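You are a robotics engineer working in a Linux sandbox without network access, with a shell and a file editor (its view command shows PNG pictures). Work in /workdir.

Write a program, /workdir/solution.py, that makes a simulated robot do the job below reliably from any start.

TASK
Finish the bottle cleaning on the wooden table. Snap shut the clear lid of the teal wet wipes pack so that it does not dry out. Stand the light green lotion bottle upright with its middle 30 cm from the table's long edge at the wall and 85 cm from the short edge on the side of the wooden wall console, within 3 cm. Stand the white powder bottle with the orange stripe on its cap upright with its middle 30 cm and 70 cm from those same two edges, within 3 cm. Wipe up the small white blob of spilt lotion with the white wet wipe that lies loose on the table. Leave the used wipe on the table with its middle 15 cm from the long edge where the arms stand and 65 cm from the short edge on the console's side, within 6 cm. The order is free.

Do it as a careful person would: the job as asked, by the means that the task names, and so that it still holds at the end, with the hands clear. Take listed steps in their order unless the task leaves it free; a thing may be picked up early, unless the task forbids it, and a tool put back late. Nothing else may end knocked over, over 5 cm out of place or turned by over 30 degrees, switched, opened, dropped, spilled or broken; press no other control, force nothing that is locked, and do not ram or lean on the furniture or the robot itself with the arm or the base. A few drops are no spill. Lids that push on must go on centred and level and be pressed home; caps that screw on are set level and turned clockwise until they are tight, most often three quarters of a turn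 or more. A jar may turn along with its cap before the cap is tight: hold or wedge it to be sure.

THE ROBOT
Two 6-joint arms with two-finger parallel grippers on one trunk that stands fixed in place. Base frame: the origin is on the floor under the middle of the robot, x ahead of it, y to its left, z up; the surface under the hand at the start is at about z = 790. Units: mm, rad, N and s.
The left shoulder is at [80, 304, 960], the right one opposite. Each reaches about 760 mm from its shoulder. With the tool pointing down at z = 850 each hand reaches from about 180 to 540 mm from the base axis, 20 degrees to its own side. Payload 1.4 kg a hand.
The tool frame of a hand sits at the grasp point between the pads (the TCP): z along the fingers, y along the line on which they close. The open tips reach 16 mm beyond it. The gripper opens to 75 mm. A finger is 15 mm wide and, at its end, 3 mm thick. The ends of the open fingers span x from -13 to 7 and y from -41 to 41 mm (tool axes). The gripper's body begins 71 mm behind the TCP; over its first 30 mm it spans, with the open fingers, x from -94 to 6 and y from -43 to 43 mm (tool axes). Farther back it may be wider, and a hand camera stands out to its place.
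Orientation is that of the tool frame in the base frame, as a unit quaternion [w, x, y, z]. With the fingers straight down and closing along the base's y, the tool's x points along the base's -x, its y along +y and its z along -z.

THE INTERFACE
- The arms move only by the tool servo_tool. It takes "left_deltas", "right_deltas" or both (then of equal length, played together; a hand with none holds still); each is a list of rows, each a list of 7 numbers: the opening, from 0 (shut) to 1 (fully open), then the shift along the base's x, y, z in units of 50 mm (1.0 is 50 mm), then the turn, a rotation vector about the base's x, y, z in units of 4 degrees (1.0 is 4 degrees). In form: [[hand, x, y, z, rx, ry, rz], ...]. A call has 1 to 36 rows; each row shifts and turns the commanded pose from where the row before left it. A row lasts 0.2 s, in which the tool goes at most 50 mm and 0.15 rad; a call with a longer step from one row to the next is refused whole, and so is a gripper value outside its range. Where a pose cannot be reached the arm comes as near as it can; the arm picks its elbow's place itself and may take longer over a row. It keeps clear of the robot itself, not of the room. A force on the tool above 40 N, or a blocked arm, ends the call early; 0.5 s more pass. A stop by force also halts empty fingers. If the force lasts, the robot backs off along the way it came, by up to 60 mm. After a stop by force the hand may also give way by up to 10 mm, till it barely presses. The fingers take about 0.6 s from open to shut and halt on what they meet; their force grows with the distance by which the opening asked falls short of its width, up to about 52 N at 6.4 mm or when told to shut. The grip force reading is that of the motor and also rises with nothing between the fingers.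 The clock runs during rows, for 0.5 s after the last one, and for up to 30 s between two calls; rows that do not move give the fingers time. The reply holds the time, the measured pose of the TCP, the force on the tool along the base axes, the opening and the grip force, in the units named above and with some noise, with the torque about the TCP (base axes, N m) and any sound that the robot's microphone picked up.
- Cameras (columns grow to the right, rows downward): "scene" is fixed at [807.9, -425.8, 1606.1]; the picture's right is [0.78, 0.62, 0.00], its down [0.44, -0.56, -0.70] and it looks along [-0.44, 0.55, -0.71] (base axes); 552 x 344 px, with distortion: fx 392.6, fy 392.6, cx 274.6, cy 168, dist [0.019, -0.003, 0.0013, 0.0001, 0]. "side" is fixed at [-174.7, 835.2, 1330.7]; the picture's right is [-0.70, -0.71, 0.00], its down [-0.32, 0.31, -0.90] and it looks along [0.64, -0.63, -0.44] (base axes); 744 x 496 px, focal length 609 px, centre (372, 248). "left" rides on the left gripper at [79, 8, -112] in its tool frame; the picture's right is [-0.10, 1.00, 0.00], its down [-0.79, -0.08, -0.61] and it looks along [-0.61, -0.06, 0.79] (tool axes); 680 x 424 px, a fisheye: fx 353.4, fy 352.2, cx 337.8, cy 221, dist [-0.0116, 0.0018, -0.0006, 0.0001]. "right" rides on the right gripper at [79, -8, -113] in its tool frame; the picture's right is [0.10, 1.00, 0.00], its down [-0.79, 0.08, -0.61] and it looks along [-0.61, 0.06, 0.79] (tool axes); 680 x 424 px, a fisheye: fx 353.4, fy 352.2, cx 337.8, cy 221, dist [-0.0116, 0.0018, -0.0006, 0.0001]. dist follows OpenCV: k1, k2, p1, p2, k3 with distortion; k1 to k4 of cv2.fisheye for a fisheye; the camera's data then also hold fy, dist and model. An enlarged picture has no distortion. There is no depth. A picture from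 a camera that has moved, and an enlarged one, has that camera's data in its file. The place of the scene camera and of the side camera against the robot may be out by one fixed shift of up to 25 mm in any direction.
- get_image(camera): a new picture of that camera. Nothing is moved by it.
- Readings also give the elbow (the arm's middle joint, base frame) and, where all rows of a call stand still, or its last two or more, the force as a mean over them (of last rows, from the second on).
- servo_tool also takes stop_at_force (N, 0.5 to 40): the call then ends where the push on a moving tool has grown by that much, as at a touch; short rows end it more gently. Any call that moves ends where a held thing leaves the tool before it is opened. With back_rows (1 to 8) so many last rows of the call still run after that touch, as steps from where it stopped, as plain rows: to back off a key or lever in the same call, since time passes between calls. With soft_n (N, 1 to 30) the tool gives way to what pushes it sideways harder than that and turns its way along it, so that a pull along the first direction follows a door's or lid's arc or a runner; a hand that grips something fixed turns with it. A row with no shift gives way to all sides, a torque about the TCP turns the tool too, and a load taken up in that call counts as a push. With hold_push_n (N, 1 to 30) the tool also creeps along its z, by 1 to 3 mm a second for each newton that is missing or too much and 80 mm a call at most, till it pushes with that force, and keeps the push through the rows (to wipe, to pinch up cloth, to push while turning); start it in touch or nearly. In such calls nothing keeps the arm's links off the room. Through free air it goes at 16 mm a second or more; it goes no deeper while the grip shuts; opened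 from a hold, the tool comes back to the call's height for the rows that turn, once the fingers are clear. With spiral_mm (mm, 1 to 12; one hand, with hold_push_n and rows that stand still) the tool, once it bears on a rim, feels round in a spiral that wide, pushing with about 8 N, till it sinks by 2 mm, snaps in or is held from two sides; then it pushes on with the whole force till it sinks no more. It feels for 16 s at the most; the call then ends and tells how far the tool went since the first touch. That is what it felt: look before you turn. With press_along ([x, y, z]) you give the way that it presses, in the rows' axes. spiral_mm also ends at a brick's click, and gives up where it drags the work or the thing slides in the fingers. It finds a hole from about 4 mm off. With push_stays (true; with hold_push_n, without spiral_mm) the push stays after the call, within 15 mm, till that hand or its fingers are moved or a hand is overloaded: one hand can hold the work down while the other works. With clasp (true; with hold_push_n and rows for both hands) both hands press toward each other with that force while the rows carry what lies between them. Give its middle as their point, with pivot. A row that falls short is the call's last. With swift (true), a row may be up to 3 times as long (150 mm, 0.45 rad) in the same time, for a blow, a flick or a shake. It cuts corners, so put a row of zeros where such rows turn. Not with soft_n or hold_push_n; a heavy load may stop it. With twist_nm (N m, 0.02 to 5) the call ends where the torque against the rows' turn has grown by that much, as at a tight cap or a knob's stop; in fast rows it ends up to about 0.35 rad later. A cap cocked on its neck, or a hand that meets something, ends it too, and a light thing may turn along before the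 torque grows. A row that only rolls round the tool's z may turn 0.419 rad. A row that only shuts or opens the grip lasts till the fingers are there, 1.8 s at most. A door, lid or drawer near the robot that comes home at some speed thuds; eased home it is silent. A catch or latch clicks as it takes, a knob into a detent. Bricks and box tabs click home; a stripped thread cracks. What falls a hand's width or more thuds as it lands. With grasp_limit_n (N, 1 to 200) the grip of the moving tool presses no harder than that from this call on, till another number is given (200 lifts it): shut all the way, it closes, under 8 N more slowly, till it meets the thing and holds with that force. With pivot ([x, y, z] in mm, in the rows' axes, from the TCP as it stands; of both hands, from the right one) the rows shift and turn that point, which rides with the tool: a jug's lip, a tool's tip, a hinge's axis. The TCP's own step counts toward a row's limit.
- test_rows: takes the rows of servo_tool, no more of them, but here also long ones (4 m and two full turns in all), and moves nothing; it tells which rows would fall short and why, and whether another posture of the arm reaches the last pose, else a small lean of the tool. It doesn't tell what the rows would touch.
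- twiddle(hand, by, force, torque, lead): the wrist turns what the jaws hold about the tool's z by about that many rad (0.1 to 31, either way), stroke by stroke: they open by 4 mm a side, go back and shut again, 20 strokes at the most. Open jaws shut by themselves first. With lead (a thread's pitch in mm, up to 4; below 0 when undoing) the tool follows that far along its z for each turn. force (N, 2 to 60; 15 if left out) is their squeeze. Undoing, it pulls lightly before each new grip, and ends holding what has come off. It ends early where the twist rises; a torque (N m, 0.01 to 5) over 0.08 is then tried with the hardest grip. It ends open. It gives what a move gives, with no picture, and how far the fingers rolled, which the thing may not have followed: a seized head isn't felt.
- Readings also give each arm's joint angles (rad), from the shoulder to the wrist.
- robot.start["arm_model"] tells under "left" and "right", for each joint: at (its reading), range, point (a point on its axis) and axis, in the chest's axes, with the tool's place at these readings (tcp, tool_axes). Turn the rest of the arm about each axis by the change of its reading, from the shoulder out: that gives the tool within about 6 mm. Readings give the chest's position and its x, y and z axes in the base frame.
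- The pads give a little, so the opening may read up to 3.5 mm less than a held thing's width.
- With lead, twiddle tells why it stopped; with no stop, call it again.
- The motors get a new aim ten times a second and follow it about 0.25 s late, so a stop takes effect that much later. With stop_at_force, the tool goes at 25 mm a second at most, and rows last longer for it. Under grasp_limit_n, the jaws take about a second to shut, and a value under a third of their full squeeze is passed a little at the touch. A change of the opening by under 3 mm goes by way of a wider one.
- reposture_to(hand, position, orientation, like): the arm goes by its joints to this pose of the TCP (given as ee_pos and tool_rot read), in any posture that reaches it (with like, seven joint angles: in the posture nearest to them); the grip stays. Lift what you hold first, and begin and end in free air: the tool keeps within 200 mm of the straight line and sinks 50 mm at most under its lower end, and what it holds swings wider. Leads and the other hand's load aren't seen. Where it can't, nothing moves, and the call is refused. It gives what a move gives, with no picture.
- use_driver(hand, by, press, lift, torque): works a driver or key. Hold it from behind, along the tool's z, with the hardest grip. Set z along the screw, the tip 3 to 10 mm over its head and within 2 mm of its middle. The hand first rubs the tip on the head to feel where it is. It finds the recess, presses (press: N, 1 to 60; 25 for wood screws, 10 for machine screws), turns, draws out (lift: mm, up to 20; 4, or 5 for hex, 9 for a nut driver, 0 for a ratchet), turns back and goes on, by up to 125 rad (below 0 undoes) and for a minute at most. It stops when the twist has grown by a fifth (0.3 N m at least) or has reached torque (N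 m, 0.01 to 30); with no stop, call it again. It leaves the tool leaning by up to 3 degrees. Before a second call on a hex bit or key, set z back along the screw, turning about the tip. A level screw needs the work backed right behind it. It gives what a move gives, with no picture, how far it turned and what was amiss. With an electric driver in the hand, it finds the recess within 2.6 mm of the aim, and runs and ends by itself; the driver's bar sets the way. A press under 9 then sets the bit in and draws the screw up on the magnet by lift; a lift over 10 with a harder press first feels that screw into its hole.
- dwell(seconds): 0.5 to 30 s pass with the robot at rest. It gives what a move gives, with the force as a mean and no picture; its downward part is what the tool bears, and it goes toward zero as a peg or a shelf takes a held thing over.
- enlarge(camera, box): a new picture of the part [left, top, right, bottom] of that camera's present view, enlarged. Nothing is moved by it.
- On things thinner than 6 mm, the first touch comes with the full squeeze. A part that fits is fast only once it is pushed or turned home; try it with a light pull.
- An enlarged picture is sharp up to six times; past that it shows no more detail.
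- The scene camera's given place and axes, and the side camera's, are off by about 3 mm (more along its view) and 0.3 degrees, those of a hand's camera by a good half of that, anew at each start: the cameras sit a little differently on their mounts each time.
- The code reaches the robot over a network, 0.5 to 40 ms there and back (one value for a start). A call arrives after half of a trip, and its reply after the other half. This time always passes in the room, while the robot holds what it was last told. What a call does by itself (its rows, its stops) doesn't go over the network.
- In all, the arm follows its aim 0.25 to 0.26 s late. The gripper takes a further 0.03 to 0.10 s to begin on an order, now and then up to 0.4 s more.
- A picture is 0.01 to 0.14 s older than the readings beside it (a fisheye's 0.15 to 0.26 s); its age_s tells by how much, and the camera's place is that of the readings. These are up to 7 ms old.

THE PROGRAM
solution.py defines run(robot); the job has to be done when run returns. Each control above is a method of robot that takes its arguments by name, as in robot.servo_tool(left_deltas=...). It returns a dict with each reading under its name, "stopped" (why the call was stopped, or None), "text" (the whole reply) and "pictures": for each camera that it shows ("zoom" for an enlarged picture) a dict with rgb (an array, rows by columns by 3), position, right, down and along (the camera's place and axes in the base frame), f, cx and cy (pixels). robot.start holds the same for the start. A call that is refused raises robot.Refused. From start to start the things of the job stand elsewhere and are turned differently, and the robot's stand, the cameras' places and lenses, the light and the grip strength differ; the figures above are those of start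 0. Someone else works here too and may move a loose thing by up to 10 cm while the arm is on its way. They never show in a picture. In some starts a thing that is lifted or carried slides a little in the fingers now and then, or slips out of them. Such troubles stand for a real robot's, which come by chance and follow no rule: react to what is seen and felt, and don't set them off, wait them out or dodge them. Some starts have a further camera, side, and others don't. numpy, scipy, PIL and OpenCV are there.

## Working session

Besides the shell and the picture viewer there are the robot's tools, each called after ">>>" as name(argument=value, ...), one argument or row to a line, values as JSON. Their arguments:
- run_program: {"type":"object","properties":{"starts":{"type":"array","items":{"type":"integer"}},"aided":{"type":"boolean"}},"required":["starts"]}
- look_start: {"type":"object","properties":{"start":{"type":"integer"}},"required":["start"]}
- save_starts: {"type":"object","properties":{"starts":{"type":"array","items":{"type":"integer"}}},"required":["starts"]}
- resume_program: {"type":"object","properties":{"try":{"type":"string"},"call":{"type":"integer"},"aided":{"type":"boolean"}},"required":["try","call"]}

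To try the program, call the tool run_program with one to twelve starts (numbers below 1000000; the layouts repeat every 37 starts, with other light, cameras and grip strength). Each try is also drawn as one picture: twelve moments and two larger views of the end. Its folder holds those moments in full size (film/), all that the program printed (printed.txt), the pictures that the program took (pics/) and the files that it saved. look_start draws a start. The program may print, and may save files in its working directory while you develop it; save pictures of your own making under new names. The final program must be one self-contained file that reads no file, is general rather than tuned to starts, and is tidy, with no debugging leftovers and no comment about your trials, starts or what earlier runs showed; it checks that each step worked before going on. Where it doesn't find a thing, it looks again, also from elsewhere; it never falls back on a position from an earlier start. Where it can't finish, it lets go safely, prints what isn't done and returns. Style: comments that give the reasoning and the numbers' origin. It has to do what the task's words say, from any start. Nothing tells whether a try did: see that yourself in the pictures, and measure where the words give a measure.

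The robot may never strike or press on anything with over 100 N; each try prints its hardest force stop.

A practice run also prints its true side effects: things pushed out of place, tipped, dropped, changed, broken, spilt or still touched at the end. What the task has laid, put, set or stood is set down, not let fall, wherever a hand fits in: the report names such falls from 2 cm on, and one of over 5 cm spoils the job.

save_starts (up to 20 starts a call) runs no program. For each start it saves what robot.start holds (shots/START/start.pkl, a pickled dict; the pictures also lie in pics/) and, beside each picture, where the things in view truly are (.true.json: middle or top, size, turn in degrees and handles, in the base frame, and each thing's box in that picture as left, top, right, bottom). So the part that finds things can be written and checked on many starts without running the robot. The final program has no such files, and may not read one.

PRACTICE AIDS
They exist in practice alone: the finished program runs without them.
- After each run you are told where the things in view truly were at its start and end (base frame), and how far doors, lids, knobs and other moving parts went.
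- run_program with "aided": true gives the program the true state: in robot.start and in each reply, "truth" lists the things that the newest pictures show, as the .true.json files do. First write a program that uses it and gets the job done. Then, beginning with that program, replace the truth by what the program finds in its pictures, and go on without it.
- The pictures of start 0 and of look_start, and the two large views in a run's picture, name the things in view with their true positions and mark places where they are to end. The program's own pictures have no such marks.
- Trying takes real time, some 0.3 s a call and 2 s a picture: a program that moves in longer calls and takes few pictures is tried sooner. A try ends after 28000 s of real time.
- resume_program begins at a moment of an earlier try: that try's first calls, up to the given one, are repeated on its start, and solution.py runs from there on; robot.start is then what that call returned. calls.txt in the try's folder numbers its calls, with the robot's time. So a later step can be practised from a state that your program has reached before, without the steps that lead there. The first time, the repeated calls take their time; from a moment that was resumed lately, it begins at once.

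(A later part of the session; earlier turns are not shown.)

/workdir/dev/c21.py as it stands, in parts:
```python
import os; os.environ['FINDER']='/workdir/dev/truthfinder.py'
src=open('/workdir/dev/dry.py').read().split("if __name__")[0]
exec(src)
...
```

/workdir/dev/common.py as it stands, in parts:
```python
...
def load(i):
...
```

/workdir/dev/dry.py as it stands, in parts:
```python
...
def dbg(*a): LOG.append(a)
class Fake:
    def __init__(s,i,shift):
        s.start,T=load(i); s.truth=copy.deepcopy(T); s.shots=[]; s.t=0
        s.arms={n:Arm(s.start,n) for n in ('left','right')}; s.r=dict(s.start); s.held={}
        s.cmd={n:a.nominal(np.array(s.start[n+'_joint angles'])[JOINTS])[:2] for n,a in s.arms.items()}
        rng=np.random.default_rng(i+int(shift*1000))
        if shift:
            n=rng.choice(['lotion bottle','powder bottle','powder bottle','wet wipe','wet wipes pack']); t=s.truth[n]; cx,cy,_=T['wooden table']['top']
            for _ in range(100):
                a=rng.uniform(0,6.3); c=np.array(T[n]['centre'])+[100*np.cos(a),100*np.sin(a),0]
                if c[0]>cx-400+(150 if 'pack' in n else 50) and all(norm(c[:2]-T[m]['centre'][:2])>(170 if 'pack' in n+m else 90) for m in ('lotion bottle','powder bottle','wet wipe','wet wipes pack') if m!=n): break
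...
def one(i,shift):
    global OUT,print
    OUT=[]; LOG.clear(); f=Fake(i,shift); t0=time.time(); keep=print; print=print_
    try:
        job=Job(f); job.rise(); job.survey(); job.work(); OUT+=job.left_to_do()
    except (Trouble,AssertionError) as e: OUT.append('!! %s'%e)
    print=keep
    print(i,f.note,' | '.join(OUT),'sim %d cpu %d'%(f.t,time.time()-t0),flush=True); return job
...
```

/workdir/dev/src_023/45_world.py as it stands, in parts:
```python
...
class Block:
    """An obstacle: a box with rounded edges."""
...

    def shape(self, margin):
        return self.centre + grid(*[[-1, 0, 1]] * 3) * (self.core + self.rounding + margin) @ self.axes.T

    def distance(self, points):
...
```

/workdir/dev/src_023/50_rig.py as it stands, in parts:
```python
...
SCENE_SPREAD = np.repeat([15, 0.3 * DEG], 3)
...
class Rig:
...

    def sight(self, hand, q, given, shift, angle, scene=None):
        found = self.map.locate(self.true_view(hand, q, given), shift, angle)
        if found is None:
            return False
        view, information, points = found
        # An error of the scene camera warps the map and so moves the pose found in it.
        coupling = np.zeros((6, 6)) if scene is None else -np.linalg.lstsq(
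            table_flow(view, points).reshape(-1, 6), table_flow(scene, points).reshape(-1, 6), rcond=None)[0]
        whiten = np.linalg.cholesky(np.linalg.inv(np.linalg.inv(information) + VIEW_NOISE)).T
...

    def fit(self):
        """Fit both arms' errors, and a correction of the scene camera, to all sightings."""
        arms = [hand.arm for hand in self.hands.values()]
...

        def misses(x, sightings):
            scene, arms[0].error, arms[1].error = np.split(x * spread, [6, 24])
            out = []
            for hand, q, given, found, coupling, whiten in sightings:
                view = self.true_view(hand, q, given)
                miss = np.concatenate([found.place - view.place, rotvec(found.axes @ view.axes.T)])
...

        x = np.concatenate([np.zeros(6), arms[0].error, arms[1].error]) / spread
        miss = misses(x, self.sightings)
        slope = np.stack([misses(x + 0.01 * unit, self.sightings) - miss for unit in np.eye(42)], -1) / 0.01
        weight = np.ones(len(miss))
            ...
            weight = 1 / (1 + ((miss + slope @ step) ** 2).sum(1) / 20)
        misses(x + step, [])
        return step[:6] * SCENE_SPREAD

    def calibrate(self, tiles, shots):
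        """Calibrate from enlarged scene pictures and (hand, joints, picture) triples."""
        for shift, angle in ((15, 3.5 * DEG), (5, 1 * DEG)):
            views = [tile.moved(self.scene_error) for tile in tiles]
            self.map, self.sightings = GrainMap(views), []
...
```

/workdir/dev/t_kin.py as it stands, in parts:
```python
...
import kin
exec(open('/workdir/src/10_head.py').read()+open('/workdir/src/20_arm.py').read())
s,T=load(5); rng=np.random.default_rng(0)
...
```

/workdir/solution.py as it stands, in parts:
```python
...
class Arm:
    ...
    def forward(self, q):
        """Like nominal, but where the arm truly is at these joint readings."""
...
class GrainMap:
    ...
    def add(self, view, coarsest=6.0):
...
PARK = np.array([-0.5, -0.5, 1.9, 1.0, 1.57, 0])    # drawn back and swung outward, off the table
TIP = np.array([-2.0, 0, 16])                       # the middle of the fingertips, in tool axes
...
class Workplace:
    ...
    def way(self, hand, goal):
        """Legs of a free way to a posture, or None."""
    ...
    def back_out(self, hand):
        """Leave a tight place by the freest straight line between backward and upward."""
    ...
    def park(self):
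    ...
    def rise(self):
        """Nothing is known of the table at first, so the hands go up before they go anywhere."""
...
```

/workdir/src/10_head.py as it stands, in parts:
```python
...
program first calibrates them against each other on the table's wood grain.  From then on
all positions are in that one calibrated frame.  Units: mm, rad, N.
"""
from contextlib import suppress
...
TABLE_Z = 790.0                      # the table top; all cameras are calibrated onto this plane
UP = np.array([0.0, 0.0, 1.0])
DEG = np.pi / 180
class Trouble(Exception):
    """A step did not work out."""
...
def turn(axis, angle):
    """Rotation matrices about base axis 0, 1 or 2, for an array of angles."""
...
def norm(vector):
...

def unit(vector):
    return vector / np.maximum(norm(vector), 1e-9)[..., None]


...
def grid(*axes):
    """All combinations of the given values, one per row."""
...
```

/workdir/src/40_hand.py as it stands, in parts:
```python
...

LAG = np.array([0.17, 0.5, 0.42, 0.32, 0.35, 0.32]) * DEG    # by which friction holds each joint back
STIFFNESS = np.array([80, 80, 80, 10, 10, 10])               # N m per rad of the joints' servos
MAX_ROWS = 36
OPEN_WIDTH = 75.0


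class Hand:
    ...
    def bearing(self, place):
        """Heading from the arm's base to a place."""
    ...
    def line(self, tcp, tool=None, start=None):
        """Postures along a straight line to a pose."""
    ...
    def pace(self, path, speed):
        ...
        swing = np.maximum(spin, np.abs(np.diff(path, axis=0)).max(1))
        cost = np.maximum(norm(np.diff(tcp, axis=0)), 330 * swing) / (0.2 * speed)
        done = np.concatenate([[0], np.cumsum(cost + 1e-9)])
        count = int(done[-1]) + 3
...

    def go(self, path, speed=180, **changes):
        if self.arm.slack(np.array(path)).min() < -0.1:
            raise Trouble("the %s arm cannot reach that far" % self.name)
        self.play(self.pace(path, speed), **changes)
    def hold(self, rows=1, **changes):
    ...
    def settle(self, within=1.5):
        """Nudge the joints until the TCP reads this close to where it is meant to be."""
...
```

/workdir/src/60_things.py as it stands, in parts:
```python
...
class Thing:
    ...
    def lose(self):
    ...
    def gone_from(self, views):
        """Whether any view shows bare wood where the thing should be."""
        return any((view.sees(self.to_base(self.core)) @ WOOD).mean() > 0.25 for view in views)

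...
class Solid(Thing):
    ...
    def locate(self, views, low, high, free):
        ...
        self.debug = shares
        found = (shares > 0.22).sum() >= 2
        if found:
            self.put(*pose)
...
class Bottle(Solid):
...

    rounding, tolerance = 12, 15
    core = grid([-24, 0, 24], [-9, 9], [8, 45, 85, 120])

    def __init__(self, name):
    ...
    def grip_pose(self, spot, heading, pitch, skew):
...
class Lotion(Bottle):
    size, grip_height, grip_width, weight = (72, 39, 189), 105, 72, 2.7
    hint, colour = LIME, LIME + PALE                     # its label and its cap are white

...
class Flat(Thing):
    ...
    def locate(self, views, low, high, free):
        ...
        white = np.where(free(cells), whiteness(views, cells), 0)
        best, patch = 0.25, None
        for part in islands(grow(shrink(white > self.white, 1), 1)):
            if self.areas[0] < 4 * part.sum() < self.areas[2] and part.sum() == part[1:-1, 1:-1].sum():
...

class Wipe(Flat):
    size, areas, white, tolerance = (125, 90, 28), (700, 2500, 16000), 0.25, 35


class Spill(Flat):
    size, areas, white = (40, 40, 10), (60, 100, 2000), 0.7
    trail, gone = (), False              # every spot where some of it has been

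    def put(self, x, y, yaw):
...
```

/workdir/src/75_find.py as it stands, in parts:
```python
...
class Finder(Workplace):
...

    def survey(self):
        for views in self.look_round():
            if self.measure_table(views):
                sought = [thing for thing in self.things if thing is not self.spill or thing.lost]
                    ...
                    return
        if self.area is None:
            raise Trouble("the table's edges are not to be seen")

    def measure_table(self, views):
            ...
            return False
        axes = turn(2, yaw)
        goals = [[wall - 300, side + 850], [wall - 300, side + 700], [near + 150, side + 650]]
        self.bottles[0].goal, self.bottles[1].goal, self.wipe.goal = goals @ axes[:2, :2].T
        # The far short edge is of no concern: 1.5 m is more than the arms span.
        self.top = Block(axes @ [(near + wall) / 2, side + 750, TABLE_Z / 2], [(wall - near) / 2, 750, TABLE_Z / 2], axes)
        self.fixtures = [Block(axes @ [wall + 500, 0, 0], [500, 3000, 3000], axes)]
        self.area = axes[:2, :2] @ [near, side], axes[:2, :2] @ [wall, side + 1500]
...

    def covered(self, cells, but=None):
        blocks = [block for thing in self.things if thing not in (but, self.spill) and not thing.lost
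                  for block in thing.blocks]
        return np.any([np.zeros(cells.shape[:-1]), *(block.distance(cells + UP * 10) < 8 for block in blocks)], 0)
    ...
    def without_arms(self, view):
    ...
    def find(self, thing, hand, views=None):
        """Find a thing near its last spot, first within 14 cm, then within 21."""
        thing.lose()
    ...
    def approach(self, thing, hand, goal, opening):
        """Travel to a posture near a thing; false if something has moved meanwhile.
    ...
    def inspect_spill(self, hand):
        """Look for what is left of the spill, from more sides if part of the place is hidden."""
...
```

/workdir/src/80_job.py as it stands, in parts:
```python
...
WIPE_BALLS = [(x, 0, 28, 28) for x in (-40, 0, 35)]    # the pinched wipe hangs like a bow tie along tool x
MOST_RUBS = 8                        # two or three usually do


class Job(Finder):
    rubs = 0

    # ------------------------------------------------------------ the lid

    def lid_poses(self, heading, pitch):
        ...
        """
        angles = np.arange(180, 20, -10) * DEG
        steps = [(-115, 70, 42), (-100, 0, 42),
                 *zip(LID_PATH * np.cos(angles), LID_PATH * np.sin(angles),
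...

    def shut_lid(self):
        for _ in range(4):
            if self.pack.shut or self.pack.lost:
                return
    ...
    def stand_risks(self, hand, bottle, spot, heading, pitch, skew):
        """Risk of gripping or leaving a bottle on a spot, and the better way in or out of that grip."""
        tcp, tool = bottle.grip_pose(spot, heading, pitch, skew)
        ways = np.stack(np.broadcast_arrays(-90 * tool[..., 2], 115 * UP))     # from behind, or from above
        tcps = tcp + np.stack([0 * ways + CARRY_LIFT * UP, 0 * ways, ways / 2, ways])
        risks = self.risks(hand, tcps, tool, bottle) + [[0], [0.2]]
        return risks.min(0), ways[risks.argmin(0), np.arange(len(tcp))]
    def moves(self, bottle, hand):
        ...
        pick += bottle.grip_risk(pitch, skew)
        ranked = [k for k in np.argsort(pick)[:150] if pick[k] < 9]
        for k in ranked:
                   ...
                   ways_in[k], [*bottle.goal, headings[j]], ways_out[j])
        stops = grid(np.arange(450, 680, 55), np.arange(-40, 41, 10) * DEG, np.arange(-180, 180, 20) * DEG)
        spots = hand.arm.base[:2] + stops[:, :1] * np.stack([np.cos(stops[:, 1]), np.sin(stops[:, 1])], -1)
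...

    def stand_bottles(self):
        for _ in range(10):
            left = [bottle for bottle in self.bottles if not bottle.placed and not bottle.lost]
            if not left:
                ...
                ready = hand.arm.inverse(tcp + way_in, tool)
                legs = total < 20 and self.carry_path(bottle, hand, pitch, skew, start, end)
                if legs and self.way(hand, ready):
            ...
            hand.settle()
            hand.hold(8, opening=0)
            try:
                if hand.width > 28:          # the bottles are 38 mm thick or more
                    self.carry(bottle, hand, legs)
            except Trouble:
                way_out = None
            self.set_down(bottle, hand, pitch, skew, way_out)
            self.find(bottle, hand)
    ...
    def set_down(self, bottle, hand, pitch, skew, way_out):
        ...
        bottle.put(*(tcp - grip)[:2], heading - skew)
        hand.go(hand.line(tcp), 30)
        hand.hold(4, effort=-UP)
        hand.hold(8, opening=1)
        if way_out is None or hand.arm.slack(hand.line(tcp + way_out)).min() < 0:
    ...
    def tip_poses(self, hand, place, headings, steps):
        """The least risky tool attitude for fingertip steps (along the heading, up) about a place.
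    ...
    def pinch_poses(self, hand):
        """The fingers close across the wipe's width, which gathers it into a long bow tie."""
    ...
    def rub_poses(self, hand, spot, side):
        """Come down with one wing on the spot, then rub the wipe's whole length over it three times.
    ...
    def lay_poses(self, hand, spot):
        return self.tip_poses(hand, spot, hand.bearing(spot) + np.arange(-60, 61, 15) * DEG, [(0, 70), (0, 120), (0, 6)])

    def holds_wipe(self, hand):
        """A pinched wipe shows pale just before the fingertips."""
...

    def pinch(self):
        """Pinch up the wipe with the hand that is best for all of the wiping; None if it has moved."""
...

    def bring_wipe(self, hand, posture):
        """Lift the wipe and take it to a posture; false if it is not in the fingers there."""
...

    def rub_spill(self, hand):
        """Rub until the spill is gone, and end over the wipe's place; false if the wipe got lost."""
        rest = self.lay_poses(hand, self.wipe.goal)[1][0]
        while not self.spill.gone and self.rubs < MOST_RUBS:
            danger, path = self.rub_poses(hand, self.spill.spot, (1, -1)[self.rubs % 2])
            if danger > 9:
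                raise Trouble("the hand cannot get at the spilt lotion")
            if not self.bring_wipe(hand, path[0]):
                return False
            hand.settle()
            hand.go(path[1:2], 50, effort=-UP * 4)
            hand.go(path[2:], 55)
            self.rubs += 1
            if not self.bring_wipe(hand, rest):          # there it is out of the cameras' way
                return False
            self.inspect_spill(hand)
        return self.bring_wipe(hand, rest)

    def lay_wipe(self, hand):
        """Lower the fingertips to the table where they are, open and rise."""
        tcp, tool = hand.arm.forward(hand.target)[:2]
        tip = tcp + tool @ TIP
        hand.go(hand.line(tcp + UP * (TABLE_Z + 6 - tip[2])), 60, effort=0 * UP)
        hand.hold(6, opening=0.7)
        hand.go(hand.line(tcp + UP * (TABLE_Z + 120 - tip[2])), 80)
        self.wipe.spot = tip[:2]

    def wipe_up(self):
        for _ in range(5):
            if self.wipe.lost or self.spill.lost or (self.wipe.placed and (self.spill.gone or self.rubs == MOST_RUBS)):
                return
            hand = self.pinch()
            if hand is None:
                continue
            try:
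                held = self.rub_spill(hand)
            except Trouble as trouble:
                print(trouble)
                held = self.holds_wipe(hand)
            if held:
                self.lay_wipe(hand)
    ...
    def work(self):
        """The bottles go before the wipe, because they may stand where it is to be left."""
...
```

>>> run_program(
  starts=[1470,672,1736],
  aided=true,
)

```text
start 1470: the program ran to its end; ended at 139 s after 83 calls; force stops 0; side effects: none; picture: runs/025_start1470/film.png
truly, at the start (base frame, mm): wipes lid middle [489.0, -521.0, 845.0], turned to 163.2 degrees (shut 0.0, open 172.0); lotion bottle middle [472.0, 12.0, 877.0], turned -90.0 degrees; wooden table top [650.0, 100.0, 790.0], turned -90.0 degrees; powder bottle middle [520.0, 124.0, 863.0], turned -90.0 degrees; wet wipe middle [374.0, -216.0, 794.0], its own corners [[313.0, -191.0, 793.0], [433.0, -204.0, 790.0], [438.0, -164.0, 790.0], [328.0, -175.0, 790.0]], 49% lying open; flip lid middle [472.0, 12.0, 969.0], turned to -0.0 degrees (shut 0.0, open 150.0); bottle cap middle [520.0, 124.0, 940.0], turned -90.0 degrees; wet wipes pack middle [497.0, -458.0, 812.0], turned -7.0 degrees
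truly, at the end (base frame, mm): wipes lid middle [499.0, -454.0, 837.0], turned to -0.0 degrees (shut 0.0, open 172.0); lotion bottle middle [472.0, 12.0, 877.0], turned -90.0 degrees; wooden table top [650.0, 100.0, 790.0], turned -90.0 degrees; powder bottle middle [520.0, 124.0, 863.0], turned -90.0 degrees; wet wipe middle [374.0, -216.0, 794.0], its own corners [[313.0, -191.0, 793.0], [433.0, -204.0, 790.0], [438.0, -164.0, 790.0], [328.0, -175.0, 790.0]], 49% lying open; wet wipes pack middle [499.0, -455.0, 812.0], turned -7.0 degrees; bottle cap middle [520.0, 124.0, 940.0], turned -90.0 degrees
truly, parts that move: wipes lid turns from 0 (shut) to 172 (open) degrees: 163.2 at the start, -0 to 163.2 on the way, -0 at the end; flip lid turns from 0 (shut) to 150 (open) degrees: -0 at the start, -0 to -0 on the way, -0 at the end
Done.

start 672: the program ran to its end; ended at 144 s after 87 calls; force stops 0; side effects: none; picture: runs/025_start672/film.png
truly, at the start (base frame, mm): wipes lid middle [489.0, -471.0, 845.0], turned to 163.2 degrees (shut 0.0, open 172.0); lotion bottle middle [432.0, 195.0, 877.0], turned -90.0 degrees; wooden table top [650.0, 150.0, 790.0], turned -90.0 degrees; powder bottle middle [515.0, 295.0, 863.0], turned -90.0 degrees; wet wipe middle [374.0, -166.0, 794.0], its own corners [[313.0, -141.0, 793.0], [433.0, -154.0, 790.0], [438.0, -114.0, 790.0], [328.0, -125.0, 790.0]], 49% lying open; flip lid middle [432.0, 195.0, 969.0], turned to -0.0 degrees (shut 0.0, open 150.0); wet wipes pack middle [497.0, -408.0, 812.0], turned -7.0 degrees; bottle cap middle [515.0, 295.0, 940.0], turned -90.0 degrees
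truly, at the end (base frame, mm): wipes lid middle [498.0, -405.0, 837.0], turned to -0.0 degrees (shut 0.0, open 172.0); lotion bottle middle [432.0, 195.0, 877.0], turned -90.0 degrees; wooden table top [650.0, 150.0, 790.0], turned -90.0 degrees; powder bottle middle [515.0, 295.0, 863.0], turned -90.0 degrees; wet wipe middle [374.0, -166.0, 794.0], its own corners [[313.0, -141.0, 793.0], [433.0, -154.0, 790.0], [438.0, -114.0, 790.0], [328.0, -125.0, 790.0]], 49% lying open; flip lid middle [432.0, 195.0, 969.0], turned to -0.0 degrees (shut 0.0, open 150.0); bottle cap middle [515.0, 295.0, 940.0], turned -90.0 degrees; wet wipes pack middle [498.0, -406.0, 812.0], turned -7.0 degrees
truly, parts that move: wipes lid turns from 0 (shut) to 172 (open) degrees: 163.2 at the start, -0 to 163.2 on the way, -0 at the end; flip lid turns from 0 (shut) to 150 (open) degrees: -0 at the start, -0 to -0 on the way, -0 at the end
Done.

start 1736: the program ran to its end; ended at 145 s after 86 calls; force stops 0; side effects: none; picture: runs/025_start1736/film.png
truly, at the start (base frame, mm): wipes lid middle [439.0, -421.0, 845.0], turned to 163.2 degrees (shut 0.0, open 172.0); lotion bottle middle [385.0, 159.0, 877.0], turned -90.0 degrees; wooden table top [600.0, 200.0, 790.0], turned -90.0 degrees; powder bottle middle [541.0, 111.0, 863.0], turned -90.0 degrees; wet wipe middle [324.0, -116.0, 794.0], its own corners [[263.0, -91.0, 793.0], [383.0, -104.0, 790.0], [388.0, -64.0, 790.0], [278.0, -75.0, 790.0]], 49% lying open; flip lid middle [385.0, 159.0, 969.0], turned to -0.0 degrees (shut 0.0, open 150.0); bottle cap middle [541.0, 111.0, 940.0], turned -90.0 degrees; wet wipes pack middle [447.0, -358.0, 812.0], turned -7.0 degrees
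truly, at the end (base frame, mm): wipes lid middle [451.0, -344.0, 837.0], turned to -0.0 degrees (shut 0.0, open 172.0); lotion bottle middle [385.0, 159.0, 877.0], turned -90.0 degrees; wooden table top [600.0, 200.0, 790.0], turned -90.0 degrees; powder bottle middle [541.0, 111.0, 863.0], turned -90.0 degrees; wet wipe middle [324.0, -116.0, 794.0], its own corners [[263.0, -91.0, 793.0], [383.0, -104.0, 790.0], [388.0, -64.0, 790.0], [278.0, -75.0, 790.0]], 49% lying open; flip lid middle [385.0, 159.0, 969.0], turned to -0.0 degrees (shut 0.0, open 150.0); wet wipes pack middle [450.0, -345.0, 812.0], turned -7.0 degrees; bottle cap middle [541.0, 111.0, 940.0], turned -90.0 degrees
truly, parts that move: wipes lid turns from 0 (shut) to 172 (open) degrees: 163.2 at the start, -0 to 163.2 on the way, -0 at the end; flip lid turns from 0 (shut) to 150 (open) degrees: -0 at the start, -0 to -0 on the way, -0 at the end
Done.
```

```bash
cd /workdir
python3 - <<'E'
import pickle, numpy as np
for n in ('374','759','797'):
    st,log=pickle.load(open('/workdir/runs/023_start%s/log.pkl'%n,'rb'))
    w=[l[2]['right_width'] for l in log if 'right_width' in l[2]]
    print(n,sorted(w)[:14])
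print([k for k in log[70][2]])
E
python3 -m pyflakes --version; python3 -m pycodestyle --version; awk 'length>120{print FILENAME": "FNR": "length}' src/*.py
```

```text
374 [0.0, 0.0, 0.0, 0.0, 0.0, 0.0, 0.0, 0.0, 0.0, 0.0, 0.0, 0.0, 0.0, 0.0]
759 [0.0, 0.0, 0.0, 0.0, 0.0, 0.0, 0.0, 0.0, 0.0, 0.0, 0.0, 0.0, 0.0, 0.0]
797 [0.0, 0.0, 0.0, 0.0, 0.0, 0.0, 0.0, 0.0, 0.0, 0.0, 0.0, 0.0, 0.0, 0.0]
['stopped', 'text', 'time_s', 'left_ee_pos', 'left_tool_rot', 'left_ft_force', 'left_ft_torque', 'left_width', 'left_grasp_force', 'left_joint angles', 'left_elbow', 'right_ee_pos', 'right_tool_rot', 'right_ft_force', 'right_ft_torque', 'right_width', 'right_grasp_force', 'right_joint angles', 'right_elbow', "right joints allow a turn about the tool's z of", 'chest position', 'chest axes', 'truth', 'pictures']
src/75_find.py: 63: 122
src/80_job.py: 201: 121
python3.13: No module named pyflakes
python3.13: No module named pycodestyle
```

```bash
cd /workdir; cat > dev/sub.py <<'E'
def sub(p,*pairs):
    s=open(p).read()
    for a,b in pairs:
        assert s.count(a)==1,(p,a,s.count(a))
        s=s.replace(a,b)
    open(p,'w').write(s)
E
python3 - <<'E'
exec(open('dev/sub.py').read())
sub('src/10_head.py',
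('''all positions are in that one calibrated frame.  Units: mm, rad, N.
''','''all positions are in that one calibrated frame.  It finds the table's edges, which give the
goals, and the things; it looks again before each touch, in case something has been moved,
and after it, to see that it worked.  Units: mm, rad, N.
'''),
('def unit(vector):\n    return vector / np.maximum(norm(vector), 1e-9)[..., None]\n',
 'def unit(vector):\n    return vector / np.maximum(norm(vector), 1e-9)[..., None]\n'))
sub('src/50_rig.py',
('slope = np.stack([misses(x + 0.01 * unit, self.sightings) - miss for unit in np.eye(42)], -1) / 0.01',
 'slope = np.stack([misses(x + nudge, self.sightings) - miss for nudge in 0.01 * np.eye(42)], -1) / 0.01'),
('''        def misses(x, sightings):
            scene, arms[0].error, arms[1].error = np.split(x * spread, [6, 24])
            out = []
            for hand, q, given, found, coupling, whiten in sightings:
''','''        def adopt(x):
            scene, arms[0].error, arms[1].error = np.split(x * spread, [6, 24])
            return scene

        def misses(x):
            scene, out = adopt(x), []
            for hand, q, given, found, coupling, whiten in self.sightings:
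'''),
('miss = misses(x, self.sightings)','miss = misses(x)'),
('misses(x + nudge, self.sightings)','misses(x + nudge)'),
('''        misses(x + step, [])
        return step[:6] * SCENE_SPREAD
''','''        return adopt(x + step)
'''),
('''        """Fit both arms' errors, and a correction of the scene camera, to all sightings."""''',
 '''        """Fit both arms' errors to all sightings; returns the correction that the scene camera needs."""'''),
('''    def sight(self, hand, q, given, shift, angle, scene=None):
''','''    def sight(self, hand, q, given, shift, angle, scene=None):
        """Match a hand picture with the grain map, and keep it as a sighting if that works."""
'''),
('''        for shift, angle in ((15, 3.5 * DEG), (5, 1 * DEG)):
''','''        for shift, angle in ((15, 3.5 * DEG), (5, 1 * DEG)):     # the task's errors, then what a first fit leaves
'''))
sub('src/40_hand.py',
('''        cost = np.maximum(norm(np.diff(tcp, axis=0)), 330 * swing) / (0.2 * speed)
''','''        cost = np.maximum(norm(np.diff(tcp, axis=0)), 330 * swing) / (0.2 * speed)     # a row's 50 mm per 0.15 rad
'''),
('''LAG = np.array([0.17, 0.5, 0.42, 0.32, 0.35, 0.32]) * DEG    # by which friction holds each joint back
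''','''# Both from the joints' readings against their commands.
LAG = np.array([0.17, 0.5, 0.42, 0.32, 0.35, 0.32]) * DEG    # by which friction holds each joint back
'''),
('''MAX_ROWS = 36
OPEN_WIDTH = 75.0
''','''MAX_ROWS, OPEN_WIDTH = 36, 75.0                              # from the task
'''),
('''    def go(self, path, speed=180, **changes):
''','''    def go(self, path, speed=180, **changes):
        """Follow postures at a speed in mm/s."""
'''))
sub('src/45_world.py',
('''    def shape(self, margin):
''','''    def shape(self, margin):
        """Points that span it, with a margin all round."""
'''))
sub('src/60_things.py',
('''        """Whether any view shows bare wood where the thing should be."""
''','''        """Whether any view shows bare wood where the thing should be, more than blurred edges explain."""
'''),
('''        found = (shares > 0.22).sum() >= 2
''','''        found = (shares > 0.22).sum() >= 2       # only the part of an outline that has wood behind it can count
'''),
('''    size, grip_height, grip_width, weight = (72, 39, 189), 105, 72, 2.7
''','''    size, grip_height, grip_width, weight = (72, 39, 189), 105, 72, 2.7     # the weight in N, as the arm feels it
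'''),
('''        best, patch = 0.25, None
''','''        best, patch = 0.25, None             # at the least, a quarter of one view's worth
'''),
('''class Wipe(Flat):
''','''class Wipe(Flat):
    """It covers 95 cm2 as it lies at first, and half of that once it has been pinched."""

'''),
('''class Spill(Flat):
''','''class Spill(Flat):
    """The blob covers about 3 cm2, and is whiter than the wipe."""

'''))
sub('src/75_find.py',
('''    def survey(self):
''','''    def survey(self):
        """Find the table and everything on it, looking round anew while something is missing."""
'''),
('''        axes = turn(2, yaw)
        goals = [[wall - 300, side + 850], [wall - 300, side + 700], [near + 150, side + 650]]
''','''        axes = turn(2, yaw)
        goals = [[wall - 300, side + 850], [wall - 300, side + 700], [near + 150, side + 650]]     # from the task
'''),
('''        self.top = Block(axes @ [(near + wall) / 2, side + 750, TABLE_Z / 2], [(wall - near) / 2, 750, TABLE_Z / 2], axes)
''','''        half = np.array([wall - near, 1500, TABLE_Z]) / 2
        self.top = Block(axes @ ([near, side, 0] + half), half, axes)
'''),
('''    def covered(self, cells, but=None):
''','''    def covered(self, cells, but=None):
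        """Which cells lie under a known thing."""
'''),
('''        """Find a thing near its last spot, first within 14 cm, then within 21."""''',
 '''        """Find a thing near its last spot: within the 10 cm of a move and a margin, then farther off."""'''),
('''        if self.area is None:
            raise Trouble("the table's edges are not to be seen")
''','''        missing = [thing.name for thing in self.things if thing.lost]
        raise Trouble("not to be seen: " + (", ".join(missing) if self.area and missing else "the table's edges"))
'''))
s=open('src/80_job.py').read()
a=s.index('    def pinch(self):'); b=s.index('    def bring_wipe(')
s=s[:a]+'''    def pinch(self, hand, path):
        hand.go(path[1:2], 120)
        hand.settle()
        hand.go(path[2:], 40)
        hand.hold(3, effort=-UP * 5)         # the fingertips must bear on the cloth to gather it
        hand.load, self.wipe.blocks, self.wipe.lost = WIPE_BALLS, [], True
        hand.hold(7, opening=0)

'''+s[b:]
a=s.index('    def rub_spill(')
s=s[:a]+'''    def rub_spill(self, hand):
        """Rub until the spill is gone, and end over the wipe's place; ends early if the wipe is lost."""
        rest = self.lay_poses(hand, self.wipe.goal)[1][0]
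        while not self.spill.gone and self.rubs < MOST_RUBS:
            danger, path = self.rub_poses(hand, self.spill.spot, (1, -1)[self.rubs % 2])     # each wing in turn
            if danger > MOST_RISK:
                print("the hand cannot get at the spilt lotion")
                break
            if not self.bring_wipe(hand, path[0]):
                return
            hand.settle()
            hand.go(path[1:2], 50, effort=-UP * 4)       # enough to keep the cloth on the table
            hand.go(path[2:], 55)
            self.rubs += 1
            if not self.bring_wipe(hand, rest):          # there it is out of the cameras' way
                return
            self.inspect_spill(hand)
        self.bring_wipe(hand, rest)

    def lay_wipe(self, hand):
        """Let go of the wipe where the hand is, at the table if the fingers may still hold it, and rise."""
        tcp, tool = hand.arm.forward(hand.target)[:2]
        tip = tcp + tool @ TIP
        if hand.width > 0.8 or self.holds_wipe(hand):    # the pinched cloth keeps the fingers 2 mm apart
            self.wipe.spot = tip[:2]
            with suppress(Trouble):          # a stop on the way down means that it is there
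                hand.go(hand.line(tcp + UP * (TABLE_Z + 6 - tip[2])), 60, effort=0 * UP)
        hand.load = []
        hand.hold(6, opening=0.7)
        hand.go(hand.line(tcp + UP * (TABLE_Z + 120 - tip[2])), 80, effort=0 * UP)

    def wipe_up(self):
        for _ in range(5):
            if self.wipe.lost or self.spill.lost or (self.wipe.placed and (self.spill.gone or self.rubs == MOST_RUBS)):
                return
            # One hand does it all: the pinch, the rubbing and the laying down.
            hand = min(self.hands, key=lambda hand: self.pinch_poses(hand)[0] + self.lay_poses(hand, self.wipe.goal)[0]
                       + self.rub_poses(hand, self.spill.spot, 1)[0])
            danger, path = self.pinch_poses(hand)
            if danger > MOST_RISK:
                raise Trouble("no hand can get at the wipe")
            if not self.approach(self.wipe, hand, path[0], PINCH_OPENING):
                continue
            try:
                self.pinch(hand, path)
                self.rub_spill(hand)
            except Trouble as trouble:
                print(trouble)
            finally:
                self.lay_wipe(hand)
            self.find(self.wipe, hand)

    # ------------------------------------------------------------ the whole

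    def review(self):
        """Take the hands clear, and see that nobody has moved what was finished."""
        self.park()
        views = [self.without_arms(self.rig.scene())]
        for thing in (*self.bottles, self.wipe):
            if thing.placed and thing.gone_from(views):
                thing.lose()

    def left_to_do(self):
        parts = {"the lid of the wipes pack is not shut": self.pack.shut,
                 **{"the %s is not in its place" % thing.name: thing.placed for thing in (*self.bottles, self.wipe)},
                 "the spilt lotion is not wiped up": self.spill.gone}
        return [words for words, done in parts.items() if not done]

    def attempt(self, step):
        """Do a step; if it fails, say why and get the hands free, so that the other steps can go on."""
        try:
            step()
        except (Trouble, self.rig.robot.Refused, cv2.error, np.linalg.LinAlgError) as trouble:
            print(trouble)
            for hand in self.hands:
                with suppress(Trouble):
                    if not self.way(hand, PARK):
                        self.back_out(hand)


def run(robot):
    job = Job(robot)
    job.attempt(job.rise)
    for _ in range(3):                       # each further round starts from a fresh look and does what is left
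        # The bottles go before the wipe, because they may stand where it is to be left.
        for step in (job.survey, job.shut_lid, job.stand_bottles, job.wipe_up, job.review):
            job.attempt(step)
        if not job.left_to_do():
            print("Done.")
            return
    print("Not done: " + "; ".join(job.left_to_do()))
'''
open('src/80_job.py','w').write(s)
sub('src/80_job.py',
('''MOST_RUBS = 8                        # two or three usually do
''','''PINCH_OPENING = 50 / OPEN_WIDTH      # gathers half of the wipe's width, and keeps both fingertips on it
MOST_RUBS = 12                       # bounds the work; a rub that hits takes up most of what is left
MOST_RISK = 9                        # 4 mm of free space, just more than the hands' error
'''),
('''class Job(Finder):
''','''class Job(Finder):
    """The steps of the job.  Each one returns at once if it is done or its thing is not found."""

'''),
('''        angles = np.arange(180, 20, -10) * DEG
''','''        # Each step is across and up from the hinge, and the lean: down beside the open lid (it is
        # 72 mm long), the arc, a press near the catch, and up again.
        angles = np.arange(180, 20, -10) * DEG
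'''),
('''    def shut_lid(self):
''','''    def shut_lid(self):
        """Swing the lid over and press it; the catch's click tells that it is shut."""
'''),
('''        tcp, tool = bottle.grip_pose(spot, heading, pitch, skew)
        ways = np.stack(np.broadcast_arrays(-90 * tool[..., 2], 115 * UP))     # from behind, or from above
''','''        tcp, tool = bottle.grip_pose(spot, heading, pitch, skew)
        # From behind or from above, far enough for the fingertips to be clear of the bottle.
        ways = np.stack(np.broadcast_arrays(-90 * tool[..., 2], 115 * UP))
'''),
('if pick[k] < 9]','if pick[k] < MOST_RISK]'),
('''        stops = grid(np.arange(450''','''        # Stopovers: distance and bearing from the arm's base, and the fingers' heading against that.
        stops = grid(np.arange(450'''),
('''    def stand_bottles(self):
''','''    def stand_bottles(self):
        """Make the safest of all moves, look where the bottle ended, and so on until both are in place."""
'''),
('legs = total < 20 and','legs = total < 2 * MOST_RISK + 2 and'),
('''            hand.hold(8, opening=0)
            try:
''','''            try:
                hand.hold(8, opening=0)
'''),
('''            except Trouble:
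                way_out = None
''','''            except Trouble as trouble:       # such as a slip: the bottle is put down on the spot
                print(trouble)
                way_out = None
'''),
('''        hand.go(hand.line(tcp), 30)
        hand.hold(4, effort=-UP)
''','''        with suppress(Trouble):              # a stop on the way down means that it stands
            hand.go(hand.line(tcp), 30)
            hand.hold(4, effort=-UP)
'''),
('''        return self.tip_poses(hand, spot, hand.bearing(spot) + np.arange(-60, 61, 15) * DEG, [(0, 70), (0, 120), (0, 6)])
''','''        steps = [(0, 70), (0, 120), (0, 6)]              # carried, left behind, laid down
        return self.tip_poses(hand, spot, hand.bearing(spot) + np.arange(-60, 61, 15) * DEG, steps)
'''))
# uniform spacing between the files
import glob
for k,p in enumerate(sorted(glob.glob('src/*.py'))):
    s=open(p).read().strip('\n')+'\n'
    open(p,'w').write(('\n\n' if k else '')+s)
sub('dev/dry.py',("job.survey(); job.work();","job.survey(); [job.attempt(s) for s in (job.shut_lid,job.stand_bottles,job.wipe_up,job.park)];"),("class Fake:\n","class Fake:\n    Refused=KeyError\n"))
E
./build.sh; awk 'length>120{print FNR": "length}' solution.py; grep -n "debug\|dbg" solution.py; timeout 200 python3 dev/dry.py 0 2; cat > dev/lint.py <<'E'
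import ast,re,collections
s=open('/workdir/solution.py').read(); t=ast.parse(s)
defs=set(); uses=collections.Counter()
for n in ast.walk(t):
    if isinstance(n,(ast.FunctionDef,ast.ClassDef)): defs.add(n.name)
    elif isinstance(n,ast.Name): (defs.add(n.id) if isinstance(n.ctx,ast.Store) else uses.update([n.id]))
    elif isinstance(n,ast.Attribute): (defs.add(n.attr) if isinstance(n.ctx,ast.Store) else uses.update([n.attr]))
    elif isinstance(n,ast.arg): defs.add(n.arg)
    elif isinstance(n,ast.alias): defs.add(n.asname or n.name)
print('unused',sorted(d for d in defs if not uses[d]))
import builtins
print('undefined',sorted({n.id for n in ast.walk(t) if isinstance(n,ast.Name) and n.id not in defs and not hasattr(builtins,n.id)}))
for f in ast.walk(t):
    if isinstance(f,ast.FunctionDef):
        st={n.id for n in ast.walk(f) if isinstance(n,ast.Name) and isinstance(n.ctx,ast.Store)}|{a.arg for a in f.args.args}
        ld={n.id for n in ast.walk(f) if isinstance(n,ast.Name) and isinstance(n.ctx,ast.Load)}
        if st-ld-{'_','self'}: print(f.name,st-ld-{'_','self'})
E
python3 dev/lint.py
```

```text
1674 solution.py
0  Ll p30 s0 n2 | Lp p35 s0 n1 | left sim 141 cpu 16
1  Ll p30 s10 n1 | Lp p20 s20 n1 | right sim 143 cpu 16
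unused ['_', 'run']
undefined ['trouble']
grip_risk {'pitch'}
```

```bash
cd /workdir; python3 - <<'E'
exec(open('dev/sub.py').read())
sub('src/60_things.py',("     # the weight in N, as the arm feels it",""),
("    rounding, tolerance = 12, 15\n","    rounding, tolerance = 12, 15\n    grip_height = grip_width = weight = 0    # held above its middle, so that it hangs upright; the weight is in N\n"))
sub('src/40_hand.py',("# Both from the joints'","# Both are estimated from the joints'"))
E
./build.sh; awk 'length>120{print FNR": "length}' solution.py; python3 dev/lint.py; cp solution.py dev/clean_026.py; rm -rf dev/src_026; cp -r src dev/src_026
python3 -c "
import numpy as np
r=np.random.default_rng(5)
print([int(l+37*r.integers(100,26000)) for l in (21,22,23,25,28,29,30,33,34,35,36,27)])"
```

```text
1675 solution.py
unused ['_', 'run']
undefined ['trouble']
grip_risk {'pitch'}
[646522, 775135, 25405, 777950, 453019, 497531, 607681, 277607, 942387, 55387, 270062, 371100]
```

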